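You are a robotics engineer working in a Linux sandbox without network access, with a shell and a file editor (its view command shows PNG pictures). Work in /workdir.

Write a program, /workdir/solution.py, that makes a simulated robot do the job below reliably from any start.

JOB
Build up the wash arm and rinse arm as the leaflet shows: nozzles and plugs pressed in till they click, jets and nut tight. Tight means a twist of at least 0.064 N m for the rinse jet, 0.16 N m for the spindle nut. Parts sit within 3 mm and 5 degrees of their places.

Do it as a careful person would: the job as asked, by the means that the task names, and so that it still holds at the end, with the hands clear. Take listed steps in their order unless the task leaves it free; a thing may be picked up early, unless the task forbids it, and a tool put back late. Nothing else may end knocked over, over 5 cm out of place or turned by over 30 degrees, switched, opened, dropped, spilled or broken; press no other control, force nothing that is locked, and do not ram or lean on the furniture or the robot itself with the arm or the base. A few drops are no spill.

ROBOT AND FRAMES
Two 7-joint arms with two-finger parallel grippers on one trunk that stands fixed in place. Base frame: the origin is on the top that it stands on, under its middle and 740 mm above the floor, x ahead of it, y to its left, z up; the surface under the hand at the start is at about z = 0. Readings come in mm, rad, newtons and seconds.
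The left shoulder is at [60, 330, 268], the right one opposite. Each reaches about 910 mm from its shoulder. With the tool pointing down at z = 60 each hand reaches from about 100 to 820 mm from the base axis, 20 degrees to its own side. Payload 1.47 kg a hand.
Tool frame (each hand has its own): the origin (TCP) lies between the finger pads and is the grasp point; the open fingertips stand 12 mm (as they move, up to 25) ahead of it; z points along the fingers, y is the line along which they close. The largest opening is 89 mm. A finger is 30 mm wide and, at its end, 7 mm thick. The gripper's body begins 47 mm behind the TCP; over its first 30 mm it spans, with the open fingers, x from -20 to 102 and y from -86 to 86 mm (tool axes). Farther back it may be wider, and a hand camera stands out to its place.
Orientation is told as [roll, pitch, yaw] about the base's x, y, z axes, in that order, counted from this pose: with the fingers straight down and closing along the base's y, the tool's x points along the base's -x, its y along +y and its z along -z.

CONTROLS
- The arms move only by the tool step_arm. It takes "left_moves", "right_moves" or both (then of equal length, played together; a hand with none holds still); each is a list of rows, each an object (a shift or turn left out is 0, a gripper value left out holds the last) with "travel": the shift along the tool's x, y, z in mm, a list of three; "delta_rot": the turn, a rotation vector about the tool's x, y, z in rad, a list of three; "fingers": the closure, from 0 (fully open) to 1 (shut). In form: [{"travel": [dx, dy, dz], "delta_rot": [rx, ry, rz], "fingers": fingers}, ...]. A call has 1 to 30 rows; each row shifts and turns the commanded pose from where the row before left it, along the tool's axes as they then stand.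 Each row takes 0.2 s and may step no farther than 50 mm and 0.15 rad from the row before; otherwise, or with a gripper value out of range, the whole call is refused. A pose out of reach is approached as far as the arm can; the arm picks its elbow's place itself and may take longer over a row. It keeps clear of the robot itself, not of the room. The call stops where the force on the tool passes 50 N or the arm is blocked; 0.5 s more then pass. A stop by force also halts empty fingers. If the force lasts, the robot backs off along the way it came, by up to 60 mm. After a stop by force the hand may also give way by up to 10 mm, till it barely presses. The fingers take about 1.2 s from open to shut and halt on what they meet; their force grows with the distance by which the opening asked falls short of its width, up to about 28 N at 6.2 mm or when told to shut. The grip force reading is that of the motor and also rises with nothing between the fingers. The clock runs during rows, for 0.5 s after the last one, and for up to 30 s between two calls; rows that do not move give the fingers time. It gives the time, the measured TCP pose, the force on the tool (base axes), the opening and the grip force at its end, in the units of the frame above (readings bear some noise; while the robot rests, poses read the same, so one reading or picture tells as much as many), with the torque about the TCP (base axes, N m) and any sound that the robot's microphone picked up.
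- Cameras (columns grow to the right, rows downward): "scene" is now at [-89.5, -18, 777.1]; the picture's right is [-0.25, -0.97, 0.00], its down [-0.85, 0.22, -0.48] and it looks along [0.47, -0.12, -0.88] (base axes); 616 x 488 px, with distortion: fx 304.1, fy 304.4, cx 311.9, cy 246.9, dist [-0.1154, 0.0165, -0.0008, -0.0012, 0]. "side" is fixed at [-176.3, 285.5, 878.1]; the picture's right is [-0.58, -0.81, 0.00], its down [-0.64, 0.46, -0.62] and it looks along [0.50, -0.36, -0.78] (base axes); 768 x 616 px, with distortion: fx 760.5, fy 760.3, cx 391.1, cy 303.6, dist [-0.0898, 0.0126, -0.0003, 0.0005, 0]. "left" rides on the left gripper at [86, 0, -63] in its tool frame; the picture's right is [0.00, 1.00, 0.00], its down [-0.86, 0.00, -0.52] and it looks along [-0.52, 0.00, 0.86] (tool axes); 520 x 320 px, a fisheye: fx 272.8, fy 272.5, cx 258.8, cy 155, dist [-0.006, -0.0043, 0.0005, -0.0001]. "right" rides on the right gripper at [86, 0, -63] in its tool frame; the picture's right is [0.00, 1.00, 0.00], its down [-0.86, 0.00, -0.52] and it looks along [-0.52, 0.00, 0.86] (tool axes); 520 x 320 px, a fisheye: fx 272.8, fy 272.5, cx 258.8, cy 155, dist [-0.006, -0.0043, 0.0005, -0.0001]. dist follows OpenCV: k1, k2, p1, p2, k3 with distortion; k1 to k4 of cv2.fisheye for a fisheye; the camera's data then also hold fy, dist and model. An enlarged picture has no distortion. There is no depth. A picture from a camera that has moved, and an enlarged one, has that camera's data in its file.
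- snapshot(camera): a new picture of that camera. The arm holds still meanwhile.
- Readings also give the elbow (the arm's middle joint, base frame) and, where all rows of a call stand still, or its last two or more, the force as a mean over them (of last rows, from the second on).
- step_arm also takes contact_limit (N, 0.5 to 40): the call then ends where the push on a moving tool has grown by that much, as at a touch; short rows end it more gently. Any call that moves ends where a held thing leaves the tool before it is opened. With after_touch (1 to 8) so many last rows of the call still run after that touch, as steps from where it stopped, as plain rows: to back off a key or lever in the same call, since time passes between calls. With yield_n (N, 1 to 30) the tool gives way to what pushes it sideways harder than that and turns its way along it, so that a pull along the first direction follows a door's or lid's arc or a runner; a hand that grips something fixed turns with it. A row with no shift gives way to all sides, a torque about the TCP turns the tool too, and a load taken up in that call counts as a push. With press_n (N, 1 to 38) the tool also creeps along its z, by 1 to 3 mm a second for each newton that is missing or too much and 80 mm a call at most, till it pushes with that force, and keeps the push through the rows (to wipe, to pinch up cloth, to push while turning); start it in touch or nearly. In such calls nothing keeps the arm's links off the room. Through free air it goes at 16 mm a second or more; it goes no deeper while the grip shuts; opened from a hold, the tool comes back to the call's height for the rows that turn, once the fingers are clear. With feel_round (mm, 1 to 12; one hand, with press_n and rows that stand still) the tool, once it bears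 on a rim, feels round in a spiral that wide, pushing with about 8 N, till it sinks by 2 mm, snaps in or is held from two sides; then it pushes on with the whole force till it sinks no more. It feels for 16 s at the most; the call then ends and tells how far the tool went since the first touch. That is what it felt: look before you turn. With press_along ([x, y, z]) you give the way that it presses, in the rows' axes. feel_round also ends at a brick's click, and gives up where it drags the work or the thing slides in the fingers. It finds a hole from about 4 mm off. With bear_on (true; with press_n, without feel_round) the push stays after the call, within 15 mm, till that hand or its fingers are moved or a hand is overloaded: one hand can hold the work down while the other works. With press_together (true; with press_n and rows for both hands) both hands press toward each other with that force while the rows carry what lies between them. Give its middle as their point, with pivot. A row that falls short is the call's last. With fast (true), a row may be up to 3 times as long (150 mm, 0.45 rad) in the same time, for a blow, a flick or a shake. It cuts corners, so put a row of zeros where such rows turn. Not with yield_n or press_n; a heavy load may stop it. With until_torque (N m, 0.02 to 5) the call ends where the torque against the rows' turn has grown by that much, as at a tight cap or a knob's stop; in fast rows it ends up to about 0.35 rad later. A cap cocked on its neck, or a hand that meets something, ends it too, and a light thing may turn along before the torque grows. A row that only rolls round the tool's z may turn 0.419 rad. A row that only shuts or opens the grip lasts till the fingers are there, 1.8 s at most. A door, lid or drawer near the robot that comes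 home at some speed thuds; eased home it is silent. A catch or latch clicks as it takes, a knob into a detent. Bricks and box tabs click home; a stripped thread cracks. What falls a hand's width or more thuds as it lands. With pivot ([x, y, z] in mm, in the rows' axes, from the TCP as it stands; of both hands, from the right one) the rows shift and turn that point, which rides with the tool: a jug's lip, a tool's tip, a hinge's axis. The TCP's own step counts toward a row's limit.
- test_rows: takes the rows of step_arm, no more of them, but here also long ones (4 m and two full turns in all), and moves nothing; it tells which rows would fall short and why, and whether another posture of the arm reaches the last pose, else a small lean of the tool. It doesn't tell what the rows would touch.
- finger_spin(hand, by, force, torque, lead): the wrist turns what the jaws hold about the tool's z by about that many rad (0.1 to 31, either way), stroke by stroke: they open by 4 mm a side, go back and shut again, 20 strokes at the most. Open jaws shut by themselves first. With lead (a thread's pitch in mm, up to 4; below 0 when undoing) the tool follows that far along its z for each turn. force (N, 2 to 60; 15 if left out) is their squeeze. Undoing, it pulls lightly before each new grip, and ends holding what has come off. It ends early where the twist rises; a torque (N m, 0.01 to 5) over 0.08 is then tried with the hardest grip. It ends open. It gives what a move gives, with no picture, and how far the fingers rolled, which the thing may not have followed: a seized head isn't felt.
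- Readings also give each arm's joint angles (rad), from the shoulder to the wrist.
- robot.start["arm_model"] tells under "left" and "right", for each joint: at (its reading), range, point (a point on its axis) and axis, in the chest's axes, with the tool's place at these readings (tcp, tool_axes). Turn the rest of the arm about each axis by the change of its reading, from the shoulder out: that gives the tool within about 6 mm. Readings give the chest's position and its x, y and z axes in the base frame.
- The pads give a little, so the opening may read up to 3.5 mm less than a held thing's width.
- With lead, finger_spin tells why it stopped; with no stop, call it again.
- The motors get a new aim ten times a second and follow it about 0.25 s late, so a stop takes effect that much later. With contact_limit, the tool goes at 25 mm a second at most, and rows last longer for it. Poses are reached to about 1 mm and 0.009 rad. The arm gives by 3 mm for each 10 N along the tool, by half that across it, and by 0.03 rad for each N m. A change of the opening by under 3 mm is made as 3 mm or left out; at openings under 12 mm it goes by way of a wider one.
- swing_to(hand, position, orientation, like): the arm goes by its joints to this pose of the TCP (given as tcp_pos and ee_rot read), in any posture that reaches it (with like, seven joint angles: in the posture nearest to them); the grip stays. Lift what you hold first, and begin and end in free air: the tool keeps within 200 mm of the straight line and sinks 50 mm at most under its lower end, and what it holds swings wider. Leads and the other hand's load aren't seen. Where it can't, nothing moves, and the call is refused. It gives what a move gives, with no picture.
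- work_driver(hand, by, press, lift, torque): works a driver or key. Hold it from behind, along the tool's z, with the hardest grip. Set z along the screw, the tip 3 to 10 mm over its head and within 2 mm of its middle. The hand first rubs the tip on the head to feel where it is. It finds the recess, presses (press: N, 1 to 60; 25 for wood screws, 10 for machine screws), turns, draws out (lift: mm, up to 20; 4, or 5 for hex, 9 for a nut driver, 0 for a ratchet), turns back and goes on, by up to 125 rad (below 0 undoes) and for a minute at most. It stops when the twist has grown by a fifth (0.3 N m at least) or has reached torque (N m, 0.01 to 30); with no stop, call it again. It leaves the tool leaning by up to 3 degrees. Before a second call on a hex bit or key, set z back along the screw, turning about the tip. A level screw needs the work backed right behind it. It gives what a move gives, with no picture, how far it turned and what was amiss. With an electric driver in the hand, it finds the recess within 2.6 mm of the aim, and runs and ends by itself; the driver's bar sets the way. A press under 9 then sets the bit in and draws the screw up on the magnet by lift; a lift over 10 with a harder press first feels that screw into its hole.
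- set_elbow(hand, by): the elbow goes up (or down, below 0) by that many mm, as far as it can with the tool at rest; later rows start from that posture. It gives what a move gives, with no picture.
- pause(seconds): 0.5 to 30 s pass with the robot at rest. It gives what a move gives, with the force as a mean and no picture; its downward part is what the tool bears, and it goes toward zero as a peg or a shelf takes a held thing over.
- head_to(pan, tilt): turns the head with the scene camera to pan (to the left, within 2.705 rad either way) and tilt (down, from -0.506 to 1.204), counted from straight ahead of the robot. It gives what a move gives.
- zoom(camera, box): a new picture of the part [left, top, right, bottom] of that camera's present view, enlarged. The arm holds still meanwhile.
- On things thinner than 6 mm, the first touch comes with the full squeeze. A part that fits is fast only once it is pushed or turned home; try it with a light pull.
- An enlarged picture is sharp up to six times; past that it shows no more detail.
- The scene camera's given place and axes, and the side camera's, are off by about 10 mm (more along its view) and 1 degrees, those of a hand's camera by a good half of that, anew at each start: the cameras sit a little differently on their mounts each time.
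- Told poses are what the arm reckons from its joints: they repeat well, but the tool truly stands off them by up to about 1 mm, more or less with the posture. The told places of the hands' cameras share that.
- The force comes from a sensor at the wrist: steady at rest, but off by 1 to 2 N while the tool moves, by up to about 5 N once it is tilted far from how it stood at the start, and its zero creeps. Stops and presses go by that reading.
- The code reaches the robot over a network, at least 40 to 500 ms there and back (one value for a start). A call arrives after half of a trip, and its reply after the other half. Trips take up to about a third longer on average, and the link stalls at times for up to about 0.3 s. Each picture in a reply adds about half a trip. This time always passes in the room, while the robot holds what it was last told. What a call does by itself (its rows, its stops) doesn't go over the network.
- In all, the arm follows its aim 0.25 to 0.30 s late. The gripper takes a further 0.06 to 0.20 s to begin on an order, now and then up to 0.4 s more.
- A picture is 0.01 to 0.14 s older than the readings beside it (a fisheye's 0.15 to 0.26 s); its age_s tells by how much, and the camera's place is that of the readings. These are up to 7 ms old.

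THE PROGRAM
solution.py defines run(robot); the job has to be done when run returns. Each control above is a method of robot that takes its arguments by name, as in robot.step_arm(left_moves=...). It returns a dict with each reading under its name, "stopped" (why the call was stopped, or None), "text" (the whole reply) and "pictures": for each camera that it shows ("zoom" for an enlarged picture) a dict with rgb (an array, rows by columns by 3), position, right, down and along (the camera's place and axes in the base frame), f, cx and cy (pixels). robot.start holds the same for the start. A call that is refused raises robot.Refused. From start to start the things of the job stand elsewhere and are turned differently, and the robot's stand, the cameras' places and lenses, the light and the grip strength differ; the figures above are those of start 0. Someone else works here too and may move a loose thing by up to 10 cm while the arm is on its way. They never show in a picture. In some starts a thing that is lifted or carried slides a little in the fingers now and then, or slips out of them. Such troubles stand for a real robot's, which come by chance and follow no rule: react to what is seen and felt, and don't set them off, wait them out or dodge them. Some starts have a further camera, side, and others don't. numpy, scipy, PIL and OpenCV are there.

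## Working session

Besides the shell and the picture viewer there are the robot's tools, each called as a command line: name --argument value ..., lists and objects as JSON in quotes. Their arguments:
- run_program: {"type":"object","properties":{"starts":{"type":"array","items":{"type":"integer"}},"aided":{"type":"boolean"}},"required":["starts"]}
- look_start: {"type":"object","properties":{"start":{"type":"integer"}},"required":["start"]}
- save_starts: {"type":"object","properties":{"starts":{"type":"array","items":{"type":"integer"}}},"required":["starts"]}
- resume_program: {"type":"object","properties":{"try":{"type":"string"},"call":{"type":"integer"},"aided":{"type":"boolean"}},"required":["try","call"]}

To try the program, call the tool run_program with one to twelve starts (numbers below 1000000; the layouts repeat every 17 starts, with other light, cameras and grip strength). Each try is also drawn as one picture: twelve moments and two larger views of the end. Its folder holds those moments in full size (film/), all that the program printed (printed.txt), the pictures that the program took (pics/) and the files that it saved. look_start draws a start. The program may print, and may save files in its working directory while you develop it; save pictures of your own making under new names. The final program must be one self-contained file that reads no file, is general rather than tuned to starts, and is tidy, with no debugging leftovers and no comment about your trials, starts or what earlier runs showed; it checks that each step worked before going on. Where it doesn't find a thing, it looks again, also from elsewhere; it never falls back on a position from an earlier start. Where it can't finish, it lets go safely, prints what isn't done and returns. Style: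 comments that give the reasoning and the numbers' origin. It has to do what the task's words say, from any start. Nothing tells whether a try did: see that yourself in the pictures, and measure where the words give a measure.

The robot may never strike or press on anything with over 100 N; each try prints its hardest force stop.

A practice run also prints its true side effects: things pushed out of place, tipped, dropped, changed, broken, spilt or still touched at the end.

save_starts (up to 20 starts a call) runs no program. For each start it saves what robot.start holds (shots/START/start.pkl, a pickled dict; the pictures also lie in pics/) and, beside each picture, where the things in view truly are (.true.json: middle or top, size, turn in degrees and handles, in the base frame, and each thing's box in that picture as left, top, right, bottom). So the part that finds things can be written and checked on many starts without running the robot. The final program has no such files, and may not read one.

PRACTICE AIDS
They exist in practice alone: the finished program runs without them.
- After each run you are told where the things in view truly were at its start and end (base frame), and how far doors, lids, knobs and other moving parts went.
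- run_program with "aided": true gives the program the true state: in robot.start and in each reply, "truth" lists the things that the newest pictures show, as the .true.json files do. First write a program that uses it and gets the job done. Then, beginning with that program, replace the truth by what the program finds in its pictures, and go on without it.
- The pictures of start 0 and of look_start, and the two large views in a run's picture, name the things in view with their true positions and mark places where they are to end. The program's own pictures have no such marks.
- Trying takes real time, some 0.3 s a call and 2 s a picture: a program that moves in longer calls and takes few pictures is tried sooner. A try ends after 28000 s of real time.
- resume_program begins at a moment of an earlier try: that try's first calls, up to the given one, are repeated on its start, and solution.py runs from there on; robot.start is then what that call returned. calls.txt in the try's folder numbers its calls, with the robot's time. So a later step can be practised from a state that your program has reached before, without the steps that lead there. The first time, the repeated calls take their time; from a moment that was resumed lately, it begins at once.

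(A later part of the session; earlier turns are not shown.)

```bash
cd /workdir && cat src/40_motion.py
```

```text
# ---------------------------------------------------------------- planning moves

NO_BALLS = np.zeros((0, 4))
FIRST_MOVING, FIRST_ELBOW, FIRST_WRIST, FIRST_TOOL = 4, 11, 20, len(ARM_BALLS)     # places in the list of an arm's balls
JOINT_WEIGHT = np.array([1.0, 1.2, 0.8, 1.0, 0.6, 0.6, 0.3])
EASY_POSTURE = np.array([0.3, -0.1, 0.0, 2.0, 0.0, 1.3, 0.0])       # elbow up, hand down in front
# The hand high up ahead of its own shoulder. The first of these hides least from the head, the last needs least room.
PARKING = np.array([[q, -0.25, 0.05 - q, 1.75, 0.0, 1.55, 0.0] for q in (0.55, 0.3, 0.1, -0.1, -0.3)])


class Space:
    """The room that one arm has while the other stands still.

    The whole arm keeps clear of the `room` and the `work`, and stays above all loose parts. Near the parts (`close`)
    the hand itself is left out of that, as its true shape is checked against them."""

    def __init__(self, hand, tool_balls, room, work, other_balls, leeway=0.0):
        self.hand, self.tool_balls, self.room, self.work, self.leeway = hand, tool_balls, room, work, leeway
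        self.other, self.other_radii = other_balls

    def margins(self, centres, radii):
        """How far each ball is from the nearest thing, less the margin that it is given."""
        least = centres[..., 2] - CLUTTER_TOP - 6
        for solid in self.room + self.work:
            least = np.minimum(least, solid.distance(centres) - 14)
        return least - radii

    def elbow_room(self, centres, radii):
        """How far elbow and forearm are from the room. They need more than the rest, as the arm picks its elbow's place itself."""
        return (gap(centres[..., FIRST_ELBOW:FIRST_WRIST + 4, :], self.room) - radii[FIRST_ELBOW:FIRST_WRIST + 4]).min(-1)

    def clearance(self, q, close=False):
        centres, radii = arm_balls(self.hand, q, self.tool_balls)
        moving = slice(FIRST_MOVING, FIRST_TOOL if close else None)
        c, r = centres[..., moving, :], radii[moving]
        least = np.minimum(self.margins(c, r).min(-1), self.between(c, r, self.other, self.other_radii) - 15)
        least = np.minimum(least, self.elbow_room(centres, radii) - 25)
        if close:       # the hand may come near the other hand, but not near the other arm
            least = np.minimum(least, self.between(centres[..., FIRST_TOOL:, :], radii[FIRST_TOOL:],
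                                                   self.other[:FIRST_TOOL], self.other_radii[:FIRST_TOOL]) - 12)
        own = self.between(centres[..., FIRST_WRIST:, :], radii[FIRST_WRIST:], centres[..., :FIRST_ELBOW, :], radii[:FIRST_ELBOW])
        folded = self.between(centres[..., FIRST_TOOL:, :], radii[FIRST_TOOL:],
                              centres[..., FIRST_ELBOW:FIRST_WRIST + 1, :], radii[FIRST_ELBOW:FIRST_WRIST + 1])
        # The robot's own guard holds the tool up to 22 mm off the column under its shoulder, and 17 mm off the other one.
        near, far = (self.between(centres[..., FIRST_TOOL:, :], radii[FIRST_TOOL:], c[..., :FIRST_MOVING + 1, :], r[:FIRST_MOVING + 1])
                     for c, r in ((centres, radii), (self.other, self.other_radii)))
        return np.minimum.reduce([least, own - 10, folded - 10, np.minimum(near - 24, far - 20) + self.leeway])

    @staticmethod
    def between(a, a_radii, b, b_radii):
        squares = (a * a).sum(-1)[..., :, None] + (b * b).sum(-1)[..., None, :] - 2 * a @ np.swapaxes(b, -1, -2)
        return (np.sqrt(np.maximum(squares, 0)) - a_radii[:, None] - b_radii).min((-1, -2))

    def above(self, pose):
        """The pose, raised till the tool is in free air. Beside a wall it has to draw away from that as well."""
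        rises, away = np.arange(40, 230, 10)[:, None] * UP, level(nearest(self.room, pose.p).outward(pose.p))
        for shifts in (rises + aside * away for aside in (0, 20, 40)):
            free = self.margins(pose(self.tool_balls[:, :3]) + shifts[:, None], self.tool_balls[:, 3]).min(-1) > 4
            if free.any():
                return pose + shifts[free.argmax()]
        return pose + rises[-1]

    def costs(self, q, near):
        """How poor postures are: far from `near`, awkward, cramped, near a joint's end or near a singularity."""
        room = self.clearance(q, close=True)
        agility = np.linalg.svd(jacobian(self.hand, q), compute_uv=False)[..., -1]
        return (0.3 * norm((q - near) * JOINT_WEIGHT) + 0.6 * norm(((q - EASY_POSTURE) * JOINT_WEIGHT)[..., :6])
                + np.where(room > -3, np.maximum(25 - room, 0) / 15, np.inf)
                + 4 * np.maximum(0.45 - joint_room(q), 0) + 25 * np.maximum(0.09 - agility, 0))

    def line(self, q, poses, close=True):
        """The posture after straight moves through the poses, or None where the arm can't make them."""
        floor = min(-5.0 if close else 0.0, float(self.clearance(q, close)) - 0.5)
        for pose in poses:
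            path = follow(self.hand, q, pose)
            if path is None or self.clearance(path, close).min() < floor:
                return None
            q = path[-1]
        return q

    def entry(self, poses, near):
        """A posture in free air at poses[0] from which straight moves lead through the rest, and its cost."""
        q = postures(self.hand, poses[-1])
        q = q[(np.abs(q[:, 0]) < 2.6) & (np.abs(q[:, 2]) < 2.4) & (q[:, 3] > 0.55)]
        costs, tried = self.costs(q, near) if len(q) else [], []
        for i in np.argsort(costs):
            if costs[i] == np.inf or len(tried) == 5:
                break
            if all(np.abs(q[i] - other).max() > 0.2 for other in tried):
                start = self.line(q[i], poses[-2::-1])
                if start is not None and self.clearance(start) > 2.5 and self.line(start, poses[1:]) is not None:
                    return start, costs[i]
                tried.append(q[i])
        return None, np.inf

    def free(self, a, b, floor):
        steps = 2 + int(np.abs((b - a) * JOINT_WEIGHT).sum() / 0.035)
        return self.clearance(np.linspace(a, b, steps)).min() >= floor

    def path(self, start, goal, rng):
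        """Postures to swing through, each leg straight in the joints (two trees grown at random till they meet)."""
        floor = min(0.0, float(self.clearance(start)) - 2)
        if self.free(start, goal, floor):
            return [goal]
        trees = [([start], [-1]), ([goal], [-1])]
        for count in range(1500):
            grown, met = trees[count % 2], trees[1 - count % 2]
            spread = 0.25 + min(count, 300) / 300
            wish = np.clip(start + rng.random() * (goal - start) + rng.normal(size=7) * spread, JOINT_LOW + 0.15, JOINT_HIGH - 0.15)
            i = int(norm((np.array(grown[0]) - wish) * JOINT_WEIGHT).argmin())
            step = wish - grown[0][i]
            new = grown[0][i] + step * min(1, rng.uniform(0.15, 0.8) / norm(step * JOINT_WEIGHT))
            if self.clearance(new) < max(floor, -3) or not self.free(grown[0][i], new, floor):
                continue
            grown[0].append(new)
            grown[1].append(i)
            j = int(norm((np.array(met[0]) - new) * JOINT_WEIGHT).argmin())
            if self.free(new, met[0][j], floor):
                legs = self.branch(grown, len(grown[0]) - 1)[::-1] + self.branch(met, j)
                return self.shortened(legs[::-1] if count % 2 else legs, floor)
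        return None

    def detour(self, start, legs):
        """The length of the tool's track through some postures. What it runs high up counts double, and far more
        what it runs with the elbow near a wall."""
        q = np.concatenate([np.linspace(a, b, 12) for a, b in zip([start, *legs], legs)])
        track, room = chain(self.hand, q)[1][:, 7], self.elbow_room(*arm_balls(self.hand, q[1:], NO_BALLS))
        return norm(np.diff(track, axis=0)) @ (1 + ramp(track[1:, 2], 200, 350) + 8 * ramp(room, 90, 25))

    @staticmethod
    def branch(tree, i):
        nodes = []
        while i >= 0:
            nodes.append(tree[0][i])
            i = tree[1][i]
        return nodes

    def shortened(self, legs, floor):
        kept, i = [], 0
        while i < len(legs) - 1:
            i = next(j for j in range(len(legs) - 1, i, -1) if j == i + 1 or self.free(legs[i], legs[j], floor))
            kept.append(legs[i])
        return kept


# ---------------------------------------------------------------- the robot

STILL = {"travel": [0, 0, 0]}
ROLL_STEP = 0.25    # rad a row


def rows_between(start, goal, step):
    """The rows of a straight move, each of at most `step` mm, and turning in proportion."""
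    twist = turn_of(start.R.T @ goal.R)
    count = 1 + int(max(norm(goal.p - start.p), 320 * norm(twist)) / step)
    return [{"travel": (turn(twist * k / count).T @ start.local(goal.p) / count).tolist(), "delta_rot": (twist / count).tolist()}
            for k in range(count)]


class Rig:
    """The robot's controls in the base frame, with every move checked against the room first."""

    def __init__(self, robot):
        self.robot, self.state = robot, robot.start
        self.room, self.work = list(MAST), []               # what the arms keep clear of: the fixed and the built
        self.load = {hand: NO_BALLS for hand in HANDS}      # balls round what a hand carries, in its tool frame
        self.axes = {hand: self.pose(hand).R for hand in HANDS}     # as commanded; the measured ones lag by up to 0.01 rad
        self.leeway = 0.0       # how much nearer to the columns a hand may try to go; at worst the guard holds it back
        self.rng = np.random.default_rng(0)
        self.heard = ""

    def call(self, control, **arguments):
        """A stop at a force or twist that was asked for is an outcome; any other stop is trouble."""
        try:
            reply = getattr(self.robot, control)(**arguments)
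        except self.robot.Refused as refusal:
            raise NoWay(f"{control} was refused: {refusal}") from refusal
        if "left_tcp_pos" in reply:
            self.state = reply
        for hand in HANDS:
            for row in arguments.get(hand + "_moves", ()):
                self.axes[hand] = self.axes[hand] @ turn(row.get("delta_rot", [0, 0, 0]))
            if reply.get("stopped") or arguments.get("hand") == hand:
                self.axes[hand] = self.pose(hand).R
        self.heard += "".join(line for line in reply["text"].splitlines() if line.startswith("heard"))
        stopped = reply.get("stopped") or ""
        if "left the tool" in stopped:
            raise Dropped(stopped)
        if stopped and "as was asked" not in stopped and not {"torque", "lead", "until_torque", "feel_round"} & set(arguments):
            raise Trouble(stopped)
        return reply

    def pose(self, hand):
        return Pose(self.state[hand + "_tcp_pos"], Rotation.from_euler("xyz", self.state[hand + "_ee_rot"]).as_matrix() @ TOOL_DOWN)

    def joints(self, hand):
        return np.array(self.state[hand + "_joint angles"], float)

    def opening(self, hand):
        return self.state[hand + "_gripper_width"]

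    def force(self, hand):
        return np.array(self.state.get(hand + "_mean force", self.state[hand + "_contact_force"]), float)

    def tool_balls(self, hand):
        return np.concatenate([hand_balls(self.opening(hand)), self.load[hand]])

    def space(self, hand, tool_balls=None, alone=False):
        """With `alone`, the other arm is taken to be parked."""
        other = OTHER[hand]
        balls = arm_balls(other, self.parking(other) if alone else self.joints(other), self.tool_balls(other))
        return Space(hand, self.tool_balls(hand) if tool_balls is None else tool_balls, self.room, self.work, balls, self.leeway)

    def play(self, hand, rows, **options):
        """Gives whether the rows ended at a touch."""
        return any(self.call("step_arm", **{hand + "_moves": rows[first:first + 30]}, **options)["stopped"]
                   for first in range(0, len(rows), 30))

    def rows(self, hand, poses, step):
        """The rows of straight moves through some poses."""
        lag = Pose([0, 0, 0], self.pose(hand).R.T @ self.axes[hand])
        way = [pose * lag for pose in (self.pose(hand), *poses)]
        return [row for a, b in zip(way, way[1:]) for row in rows_between(a, b, step)]

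    def move(self, hand, poses, step, **options):
        if self.space(hand).line(self.joints(hand), poses) is None:
            raise NoWay(f"the {hand} arm has no room for a straight move")
        return self.play(hand, self.rows(hand, poses, step), **options)

    def shift(self, hand, by, step=45.0, **options):
        return self.play(hand, self.rows(hand, [self.pose(hand) + by], step), **options)

    def nudge(self, changes):
        """For each hand, changes the force on the tool by a first vector and shifts it by a second. A pushed arm also
        gives sideways and tilts, which jams a peg, so that is made up for. A rest follows, so that the forces read true."""
        moves = {}
        for hand, (force, shift) in changes.items():
            J, axes = jacobian(hand, self.joints(hand)), self.axes[hand]
            give = J / JOINT_SPRINGS @ J[:3].T @ force
            travel = axes.T @ (shift - 1000 * give[:3]) - TOOL_GIVE @ axes.T @ force
            moves[hand + "_moves"] = [{"travel": (travel / 2).tolist(), "delta_rot": (-axes.T @ give[3:] / 2).tolist()}] * 2 + [STILL] * 2
        self.call("step_arm", **moves)

    def roll_room(self, hand, angle):
        """The rows that roll the tool clockwise by an angle, or by as much of it as the arm has room for."""
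        space, q, tool, rows = self.space(hand), self.joints(hand), self.pose(hand), []
        while len(rows) * ROLL_STEP < angle:
            q = space.line(q, [tool * Pose([0, 0, 0], about_z((len(rows) + 1) * ROLL_STEP))])
            if q is None:
                break
            rows.append({"delta_rot": [0, 0, ROLL_STEP]})
        return rows

    def settle(self, hand, goal):
        """Along each of the base's axes the tool sticks, and then slips by a millimetre or 0.009 rad. The readings
        show where that leaves it, so it is nudged along those axes where another such step brings it nearer."""
        for _ in range(4):
            now = self.pose(hand)
            shift, twist = goal.p - now.p, turn_of(goal.R @ now.R.T)
            shift, twist = shift * (np.abs(shift) > [0.6, 0.6, 0.8]), twist * (np.abs(twist) > 0.008)
            if not shift.any() and not twist.any():
                break
            self.play(hand, self.rows(hand, [Pose(now.p + shift, turn(twist) @ now.R)], 12) + [STILL])

    def feel(self, hand, way, length, wary=(), step=4.0, limit=3.0):
        """Goes along a direction till the tool touches something, and gives whether it did. Within 3 mm of the
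        distances `wary` it creeps by 1 mm a row, as a stop takes effect a quarter of a second late."""
        steps = []
        while sum(steps) < length - 0.01:
            gone = sum(steps)
            steps.append(min(max(min([at - 3 - gone for at in wary if gone < at + 3] + [step]), 1), length - gone))
        way = self.axes[hand].T @ way
        return self.play(hand, [{"travel": (way * step).tolist()} for step in steps], contact_limit=limit)

    def rest(self, hand, rows=2, **options):
        return self.play(hand, [STILL] * rows, **options)

    def fingers(self, hand, opening):
        if abs(opening - self.opening(hand)) > 1:
            self.play(hand, [{"fingers": float(np.clip(1 - opening / FULL_OPENING, 0, 1))}])

    def swing(self, hand, goal):
        """Goes through free air to a posture, along the best of several paths."""
        for _ in range(3):
            space, start = self.space(hand), self.joints(hand)
            paths = list(takewhile(bool, (space.path(start, goal, self.rng) for _ in range(8))))
            if not paths:
                break
            try:
                for leg in min(paths, key=lambda legs: space.detour(start, legs)):
                    self.swing_leg(hand, leg)
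                return
            except NoWay:
                continue
        raise NoWay(f"the {hand} arm finds no path")

    def swing_leg(self, hand, goal, longest=0.7):
        """swing_to takes a short leg straight in the joints, as it was checked; on a long one it may pick a way of
        its own or refuse. So legs are cut up, and more finely where one is refused."""
        start = self.joints(hand)
        count = int(np.ceil(np.abs((goal - start) * [1, 1, 1, 1, 1, 1, 0.5]).max() / longest - 0.01))
        for q in np.linspace(start, goal, count + 1)[1:]:
            pose = tool_pose(hand, q)
            try:
                self.call("swing_to", hand=hand, position=pose.p.tolist(), like=q.tolist(),
                          orientation=Rotation.from_matrix(pose.R @ TOOL_DOWN).as_euler("xyz").tolist())
            except NoWay:
                if longest < 0.2:
                    raise
                return self.swing_leg(hand, goal, longest / 2)
            if norm(chain(hand, q)[1] - chain(hand, self.joints(hand))[1]).max() > 60:      # the checked path doesn't start here
                raise NoWay(f"the {hand} arm has put its elbow elsewhere")

    def go(self, hand, *poses, step=45.0):
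        """Goes through free air to the first pose, in a posture from which straight moves lead through the others.
        It goes straight, or up, across and down, where that is safe and leaves the arm about as well placed as a swing would."""
        space, now = self.space(hand), self.joints(hand)
        start, cost = space.entry(poses, now)
        ends = [self.pose(hand), poses[0]]
        top = max(pose.p[2] for pose in ends)
        for way in [ends[1:]] + [[*(pose + UP * (z - pose.p[2]) for pose in ends), ends[1]] for z in (top, top + 90)]:
            first = space.line(now, way, close=False)
            last = None if first is None else space.line(first, poses[1:])
            if last is not None and space.costs(last, now) < cost + 0.6:
                self.play(hand, self.rows(hand, way, step))
                return
        if start is None:
            raise NoWay(f"the {hand} arm has no posture for this")
        self.swing(hand, start)

    def rise(self, hand):
        """Goes up into free air, or as far toward it as the arm can."""
        space, now = self.space(hand), self.pose(hand)
        if space.margins(now(space.tool_balls[:, :3]), space.tool_balls[:, 3]).min() < 0:
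            way = space.above(now).p - now.p
            for share in np.arange(1, 0, -8 / norm(way)):
                if space.line(self.joints(hand), [now + share * way]) is not None:
                    self.shift(hand, share * way, 25)
                    return

    def parking(self, hand):
        """The posture that an arm has once it is parked."""
        now = self.joints(hand)
        postures = PARKING + np.eye(7)[6] * np.clip(now[6], -2.5, 2.5)
        space = Space(hand, self.tool_balls(hand), self.room, self.work, (SHOULDER[OTHER[hand]][None], np.zeros(1)))
        best = postures[np.minimum(space.clearance(postures), 1).argmax()]
        return now if np.abs(now - best).max() < 0.1 else best

    def park(self, hand):
        """Takes an arm out of the other's way and out of the head's view."""
        if (self.parking(hand) != self.joints(hand)).any():
            self.swing(hand, self.parking(hand))
```

```bash
cd /workdir && cat src/75_handling.py
```

```text
# ---------------------------------------------------------------- handling

SPINDLE_TOP, SHOULDER_TOP = 146.4, 132.4        # the spindle is 8 mm thick between these heights, and 12 mm below
PITCH_OF_THREAD = 1.25                          # M8


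class Hands:
    """Takes, carries and fits parts, and checks each of these steps."""

    def __init__(self, rig, eyes, scene, planner):
        self.rig, self.eyes, self.scene, self.planner = rig, eyes, scene, planner
        self.grip = dict.fromkeys(HANDS)        # the grasp that each hand has shut on
        self.zero = dict.fromkeys(HANDS)        # what its force sensor read when it last stood free at its present tilt
        self.level_at = 0.0                     # the height at which the hand that holds a fitted arm keeps it level

    def confirm(self, hand, part, firmness, target=None, least=0.45):
        """Looks at a part from where the hand is, and gives its pose."""
        picture = self.eyes.shoot(hand, part.pose.p if target is None else target, min(part.kind.radius, 60) + 16)
        pose, share = self.scene.refit([picture], part, firmness)
        if share < least:
            part.close = False
            raise Trouble(f"the {part.kind.name} isn't where it should be")
        return pose

    def take(self, grasp):
        """Shuts a hand on a part, after a last look from just above it."""
        rig, hand, part = self.rig, grasp.hand, grasp.part
        print('take', hand, part, 'lean', np.degrees(angle_between(grasp.tool().z, -UP)).round(), (grasp.way.pitch, round(grasp.way.tilt), grasp.width), 'spot', grasp.hold.local(grasp.way.middle), grasp.opening, round(grasp.cost, 2))  #DEV
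        self.planner.failed.append((hand, grasp.tool()))        # until it has worked
        rig.fingers(hand, grasp.opening)
        rig.go(hand, rig.space(hand).above(grasp.approach()), *grasp.course())
        if part in self.scene.bars():   # on the spindle it lies level but may have swung; the two arms' reckonings differ a little
            firmness = upright(0.8, 0.05)
        else:                           # one picture can't tell height from distance, so the height is kept
            firmness = stiffness([2, 2, 0.05], [0.005, 0.005, 0.05])
        # Of an arm on its side, mostly its mirroring faces show.
        part.move(self.confirm(hand, part, firmness, grasp.tool()([0, 0, 20]), 0.15 if part.kind in ARMS and part.tilt() > 25 else 0.45))
        self.zero[hand] = rig.force(hand)

        tool, approach = grasp.tool(), grasp.approach()
        down = unit(tool.p - approach.p)
        # The arm's reckoning may be 1 mm off; where the pads have to go right down to the table, they feel for it.
        to_table = not apart(tool(hand_skin(grasp.opening)), self.scene.fixtures, PAD_GAP + 0.8)
        touched = rig.move(hand, [approach], 5, contact_limit=8)
        if not touched:
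            rig.settle(hand, approach)
            touched = rig.feel(hand, down, 22 + 2.5 * to_table, [22], step=2)
        short = (tool.p - rig.pose(hand).p) @ down
        if touched and short > 2:
            part.close = False
            raise Trouble(f"the fingers met something beside the {part.kind.name}")
        if norm(tool.p - rig.pose(hand).p) > 5:
            raise Trouble(f"the {hand} arm falls short of the {part.kind.name}")
        rig.settle(hand, tool + down * -(short + 0.5) * touched)
        print('  touched', touched, to_table, round(short, 2), rig.pose(hand).p - tool.p)  #DEV
        self.grip[hand] = grasp
        # Rubber goes oval in a full grip, and the seal has to stay round to pass over its boss.
        rig.fingers(hand, grasp.width - 5 if part.kind is SEAL else 0)
        rig.rest(hand, 1)
        print('  grip', rig.opening(hand), grasp.width, rig.state[hand + '_gripper_force'], rig.force(hand))  #DEV
        # An arm that leans on something reads wider, till the lift lets the pads right it.
        if not -grasp.way.give < rig.opening(hand) - grasp.width < (6 if part.kind in ARMS else 2):
            part.close = False
            raise Trouble(f"the fingers didn't shut on the {part.kind.name}")
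        self.planner.failed.pop()

    def back_out(self, hand):
        across = self.rig.pose(hand).y
        self.rig.shift(hand, unit(UP - (UP @ across) * across) * 20, 5)
        self.rig.rise(hand)

    def let_go(self, hand):
        grasp, self.grip[hand], self.rig.load[hand] = self.grip[hand], None, NO_BALLS
        self.rig.fingers(hand, grasp.opening)
        self.back_out(hand)

    def pick(self, grasp):
        rig, hand, part = self.rig, grasp.hand, grasp.part
        rig.park(OTHER[hand])
        self.take(grasp)
        self.scene.loose.remove(part)
        skin = part.skin(4)
        for other in self.scene.loose:      # what leaned on it will now lie differently
            other.close &= apart(skin, other.solids(), 1.5)
        rig.load[hand], rig.heard = grasp.load(), ""
        rig.shift(hand, UP * 14, 3)
        rig.rise(hand)

    def held(self, grasp):
        """The part where the hand now holds it."""
        return Part(grasp.part.kind, self.rig.pose(grasp.hand) * grasp.hold.inverse(), close=True)

    def carry(self, grasp, goal, aside=0.0):
        """Brings a part over its goal. There, or shifted `aside`, it is looked at, as it may have slid or turned
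        between the pads. Gives the picture."""
        rig, hand, kind = self.rig, grasp.hand, grasp.part.kind
        hover = rig.space(hand).above(goal * grasp.hold)
        rig.go(hand, hover + aside, hover, *grasp.at(goal), step=25 if kind in ARMS else 45)
        if rig.opening(hand) < grasp.width - 7 or kind is SEAL and "thud" in rig.heard:     # the fingers don't shut after the seal
            raise Dropped(f"the {kind.name} has left the fingers")
        tool, start = rig.pose(hand), self.held(grasp).pose
        picture = self.eyes.shoot(hand, start.p - 12 * UP - aside / 2, min(kind.radius, 50) + 32)
        views, self.zero[hand] = [(picture, picture.hidden)], rig.force(hand)
        pose, share, _ = fit(views, kind.features, start, stiffness([0.7, 0.2, 0.7], [0.003, 0.03, 0.003], tool.R), (3, 2, 1.2, 0.8))
        print('  in hand', (pose.p - start.p) @ tool.R, np.degrees(turn_of(pose.R @ start.R.T)) @ tool.R, round(share, 2), 'w', rig.opening(hand), 'pic', picture.index)  #DEV
        LOG[picture.index]['held'] = (kind.name, start.p, start.R)  #DEV
        if share < (0.5 if kind is SEAL else 0.75):     # the squeezed seal never fits well
            firmness = stiffness([3, 0.2, 3], [0.003, 0.15, 0.003], tool.R)
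            fits = [fit(views, kind.features, start.turned(turn(tool.y * angle), start.p) + -drop * UP, firmness, (4, 3, 2, 1.2, 0.8))
                    for angle in (0, -0.2, 0.2) for drop in np.arange(-3, 2 * kind.band + 4, 3)]
            slid = max(fits, key=lambda entry: entry[1])
            print('  slid?', (slid[0].p - start.p) @ tool.R, np.degrees(turn_of(slid[0].R @ start.R.T)) @ tool.R, round(slid[1], 2))  #DEV
            if slid[1] > share + 0.15:
                pose, share, _ = slid
        if share > 0.55 and (norm(pose.p - start.p) > (3.5 if kind is SEAL else 1.8) or norm(turn_of(pose.R @ start.R.T)) > 0.035):
            grasp.hold = pose.inverse() * tool
            rig.load[hand] = grasp.load()
            if not self.planner.still_fits(grasp, goal):
                raise Trouble(f"the {kind.name} has slid in the fingers")
        return picture

    def height(self, grasp, goal):
        return self.rig.pose(grasp.hand).p[2] - (goal * grasp.hold).p[2]

    def lower(self, grasp, goal, to, wary=(), limit=3.0):
        """Lowers a part till it is `to` mm above its goal, or touches. Gives whether it touched."""
        height = self.height(grasp, goal)
        touched = height > to + 0.5 and self.rig.feel(grasp.hand, -UP, height - to, [height - at for at in wary], limit=limit)
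        print('  lower', round(height, 1), '->', round(to, 1), touched, self.rig.pose(grasp.hand).p - (goal * grasp.hold).p, self.push(grasp.hand))  #DEV
        return touched

    def come_over(self, grasp, goal, height):
        """Lowers a part to some height straight above its goal. Gives whether it touched on the way."""
        def aim_down():
            self.rig.settle(grasp.hand, goal * grasp.hold + self.height(grasp, goal) * UP)

        aim_down()
        if self.lower(grasp, goal, height):
            return True
        aim_down()
        return False

    def put_down(self, grasp, goal):
        part = grasp.part
        print('put down at', goal.p)  #DEV
        self.carry(grasp, goal)
        touched = self.come_over(grasp, goal, 8) or self.lower(grasp, goal, -6, [3, -3])
        if not touched and self.height(grasp, goal) > 5:
            self.planner.failed.append((grasp.hand, goal * grasp.hold))
            raise Trouble(f"the {grasp.hand} arm falls short of the table")
        part.pose, part.close = goal, not grasp.way.tilt        # one that lies may roll
        self.scene.loose.append(part)
        self.let_go(grasp.hand)
        if part.close:
            part.pose = self.confirm(grasp.hand, part, stiffness([2, 2, 0.05], [0.005, 0.005, 0.1]))

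    def relocate(self, grasp, goal):
        self.pick(grasp)
        self.put_down(grasp, goal)

    def slide(self, grasp, poses):
        """Draws or pushes a loose part along the table as far as it goes, and lets go once it rests."""
        rig, hand = self.rig, grasp.hand
        if rig.play(hand, rig.rows(hand, poses, 5), contact_limit=15):
            self.planner.failed.append((hand, grasp.tool()))
        print('  dragged', rig.state['stopped'], rig.pose(hand).p - poses[-1].p, 'to', rig.pose(hand).p, rig.opening(hand), self.push(hand))  #DEV
        if grasp.opening:
            rig.feel(hand, -UP, rig.pose(hand).p[2], step=2.5, limit=4)
            print('  rests', rig.pose(hand).p, self.push(hand))  #DEV
        grasp.part.pose += level(rig.pose(hand).p - grasp.tool().p)
        grasp.part.close = False
        self.let_go(hand)

    def drag(self, grasp):
        self.rig.park(OTHER[grasp.hand])
        self.take(grasp)
        self.slide(grasp, grasp.track())

    def turn_over(self, grasp, goal, poses):
        """Hoists an arm by one end, sets its other end on the table and lays it down. That turns it between the pads."""
        rig, hand, part = self.rig, grasp.hand, grasp.part
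        self.pick(grasp)
        rig.move(hand, grasp.track(), 15)
        rig.load[hand] = grasp.hoisted().load()
        rig.go(hand, *poses, step=25)
        rig.play(hand, rig.rows(hand, poses[1:2], 15))
        rig.feel(hand, -UP, 130, step=3)
        print('  on its foot', rig.pose(hand).p - poses[2].p, rig.opening(hand), self.push(hand))  #DEV
        scale = [1, 1, rig.pose(hand).p[2] / poses[2].p[2]]     # to the height at which it does stand
        part.pose, grasp.hold = goal, goal.inverse() * poses[-1]
        self.scene.loose.append(part)
        self.slide(grasp, [Pose(pose.p * scale, pose.R) for pose in poses[3:]])

    def steady(self, hand, bar, reach, axes):
        """Holds a fitted arm by one end, as it would see-saw under 2 N, and swings it into line with some axes."""
        grasp = self.planner.on_bar(hand, bar, reach, axes)
        if not grasp:
            raise NoWay(f"the {hand} hand can't hold the {bar.kind.name}")
        self.take(grasp)
        print('  swivel', np.degrees(wrap(grasp.swing_to - heading(bar.pose.x))))  #DEV
        if self.rig.move(hand, grasp.arc(self.rig.pose(hand), 0.04), 14, contact_limit=15):
            raise Trouble(f"the {bar.kind.name} doesn't turn freely")
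        bar.move(Pose([*self.scene.manifold.pose.p[:2], bar.pose.p[2]], axes))
        self.scene.update_work()
        self.level_at = self.rig.pose(hand).p[2]

    def push(self, hand):
        return self.rig.force(hand) - self.zero[hand]

    def bear(self, hand, force):
        """Sets the push on a held part to so many newtons, straight down, so that a chamfer can lead it sideways.
        A hand that holds the arm's far end takes up its share of the lever, and keeps the arm level."""
        rig, holder = self.rig, OTHER[hand]
        change = force * UP - self.push(hand)
        changes = {hand: (change, 0)}
        if self.grip[holder]:       # the arm tips about its washer's edge; a part that slides builds up 0.7 of the force
            near, far = (abs(self.grip[holder].part.pose.local(rig.pose(h).p)[0]) for h in (hand, holder))
            lever = 0.7 * (near - 20) / (far + 20)
            changes[holder] = lever * change[2] * UP - level(self.push(holder)), (self.level_at - rig.pose(holder).p[2]) * UP
        rig.nudge(changes)
        print('   bear', round(force, 1), rig.pose(hand).p, self.push(hand), *([round(rig.pose(holder).p[2] - self.level_at, 1), self.push(holder)] if self.grip[holder] else []))  #DEV

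    def ease(self, hand, most, done=lambda: False):
        """Pushes harder by 4 N a step, up to `most`, till it is `done`. Gives whether it came to that."""
        at_most = 0
        for _ in range(30):
            push = self.push(hand)[2]
            at_most += push > most - 2
            if done() or at_most == 3:
                break
            self.bear(hand, min(max(push, 0) + 4, most))
        return done()

    def relax(self, hand):
        for _ in range(4):
            if norm(self.push(hand)) < 2.5 and not (self.grip[OTHER[hand]] and abs(self.push(OTHER[hand])[2]) > 3):
                break
            self.bear(hand, 0)

    def is_fast(self, hand):
        """Tries a held part with a light pull. Lifting the rinse arm by it takes only a good newton."""
        self.relax(hand)
        self.rig.nudge({hand: (np.zeros(3), 4 * UP)})
        fast = self.push(hand)[2] < -1
        print('   pull', self.push(hand), fast)  #DEV
        self.rig.nudge({hand: (np.zeros(3), -4 * UP)})
        return fast

    def work_down(self, grasp, goal, to, wary=()):
        """Lowers a part on the spindle till it is `to` mm above its seat, and eases it past the edges that it catches on.
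        The most is asked of the bush: its chamfer may have to push the wash arm's hub aside, which takes about 10 N."""
        for _ in range(25):
            if not self.lower(grasp, goal, to, wary, limit=4.5):        # rubbing along the spindle reads up to 4 N
                return
            past = max(self.height(grasp, goal) - 3, to + 0.5)
            freed = self.ease(grasp.hand, 20 if grasp.part.kind is BUSH else 10, lambda: self.height(grasp, goal) < past)
            self.relax(grasp.hand)
            if not freed:
                break
        raise Trouble(f"the {grasp.part.kind.name} doesn't go down the spindle")

    def centre(self, grasp, thickness):
        """Touches the spindle with a part's bore from four sides, and goes to the middle of that."""
        rig, hand, kind = self.rig, grasp.hand, grasp.part.kind
        middle, play = rig.pose(hand), kind.bore - thickness
        across = unit(level(middle.y))
        for way in (across, np.cross(UP, across)):
            for limit in (2.0, 3.5):        # the force reads 1 to 2 N off in motion, so a touch that comes early is false
                ends = []
                for side in (1, -1):
                    if not rig.feel(hand, side * way, play + 7, step=1, limit=limit):
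                        raise Trouble(f"the {kind.name} isn't round the spindle")
                    ends.append((rig.pose(hand).p - middle.p) @ way)
                print('  centre', np.round(ends, 2))  #DEV
                if ends[0] - ends[1] > 0.72 * play:
                    break
            middle = middle + np.mean(ends) * way
            rig.settle(hand, middle)

    def thread(self, grasp, goal):
        """Lowers a part over the spindle on to its seat. Where it ends up it has a millimetre of play or less, finer
        than the cameras tell; so it is first centred by touch, at a height where it has more."""
        kind = grasp.part.kind
        top, shoulder = np.array([SPINDLE_TOP, SHOULDER_TOP]) + kind.middle - goal.p[2]
        height, thickness, steps = {SEAL: (20, 12, [9]), WASH_ARM: (6, 12, []), BUSH: (top - 7, 8, [shoulder, 20])
                                    }.get(kind, (top - 7, 8, [shoulder]))
        if self.height(grasp, goal) < height:       # it was taken where it had stuck
            self.rig.shift(grasp.hand, (height - self.height(grasp, goal)) * UP, 4)
        self.come_over(grasp, goal, top + 6)
        self.work_down(grasp, goal, height, [top])
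        self.centre(grasp, thickness)
        self.scene.manifold.blend(Pose(level(self.held(grasp).pose.p), self.scene.manifold.pose.R))
        self.work_down(grasp, goal, 4.5, steps)
        self.lower(grasp, goal, -5, [3, -3])

    def enter(self, grasp, goal, rim, inside, force):
        """Leads a part's stem into its hole. At `rim` above the seat it would stand beside it, at `inside` it is in."""
        def height():
            return self.height(grasp, goal)

        if not self.come_over(grasp, goal, rim + 5):
            self.lower(grasp, goal, 0, [rim, inside])
        self.ease(grasp.hand, force, lambda: height() < inside - 2)
        if height() > (rim + inside) / 2:
            self.find_hole(grasp.hand)
            self.bear(grasp.hand, force)
            print('   after', (self.rig.pose(grasp.hand).p - (goal * grasp.hold).p), self.push(grasp.hand))  #DEV

    def find_hole(self, hand):
        self.relax(hand)
        self.rig.rest(hand, press_n=8, feel_round=4)
        print('  feel_round', [l for l in self.rig.state['text'].splitlines() if not l.startswith(('left_', 'right_', 'chest', 'head pan', 'time_s')) and 'joints allow' not in l])  #DEV

    def press_in(self, grasp, goal):
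        """Presses a nozzle or plug into the wash arm till it clicks. Its stem is 10 mm long."""
        rig, hand = self.rig, grasp.hand

        def clicked():
            return "snap" in rig.heard

        rig.heard = ""
        self.enter(grasp, goal, 10, 6.5, 10)
        self.ease(hand, 42, lambda: clicked() or self.height(grasp, goal) < -2.5)
        self.relax(hand)
        if not clicked() and self.height(grasp, goal) < 7:      # the pads slip at about 25 N, so the shut fingertips go on
            rig.fingers(hand, grasp.opening)
            rig.shift(hand, 30 * UP, 5)
            rig.fingers(hand, 0)
            if rig.feel(hand, -UP, 24, step=1.5):
                self.ease(hand, 42, clicked)
                self.relax(hand)
        if not clicked():
            raise Trouble(f"the {grasp.part.kind.name} didn't click")

    def screw_in(self, grasp, goal, rim, thread, torque):
        """Sets a jet or the nut on its thread, which begins `thread` mm above its seat, and turns it tight. It first
        gets half a turn under a light push, so that it stands by itself when finger_spin opens the jaws."""
        rig, hand, kind = self.rig, grasp.hand, grasp.part.kind
        self.enter(grasp, goal, rim, thread + 0.5, 5)
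        # All of the thread, and what is left of it where the part was begun before; in radians.
        whole, left = 2 * np.pi / PITCH_OF_THREAD * np.array([thread, min(self.height(grasp, goal), thread)])
        rows = rig.roll_room(hand, np.pi)
        rig.play(hand, rows + [STILL] * 2, until_torque=torque)
        print('   rolled', len(rows), rig.pose(hand).p, self.push(hand), rig.joints(hand))  #DEV
        if not self.is_fast(hand):
            raise Trouble(f"the {kind.name} didn't catch its thread")
        turned = len(rows) * ROLL_STEP
        while turned < whole + 6 * np.pi:
            reply = rig.call("finger_spin", hand=hand, by=24, force=15, torque=torque, lead=PITCH_OF_THREAD)
            turned += reply["fingers rolled"]
            print('   spin', reply["fingers rolled"], reply.get('strokes'), (rig.pose(hand).p - (goal * grasp.hold).p), 'of', left, turned)  #DEV
            if reply["stopped"]:
                break
        if "rose to the torque" not in (reply["stopped"] or ""):
            raise Trouble(f"the {kind.name} didn't come tight")
        if turned < left - 2 * np.pi:
            rig.call("finger_spin", hand=hand, by=-min(whole + 2 * np.pi, 31), force=30, lead=-PITCH_OF_THREAD)
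            raise Trouble(f"the {kind.name} came tight too early")
```

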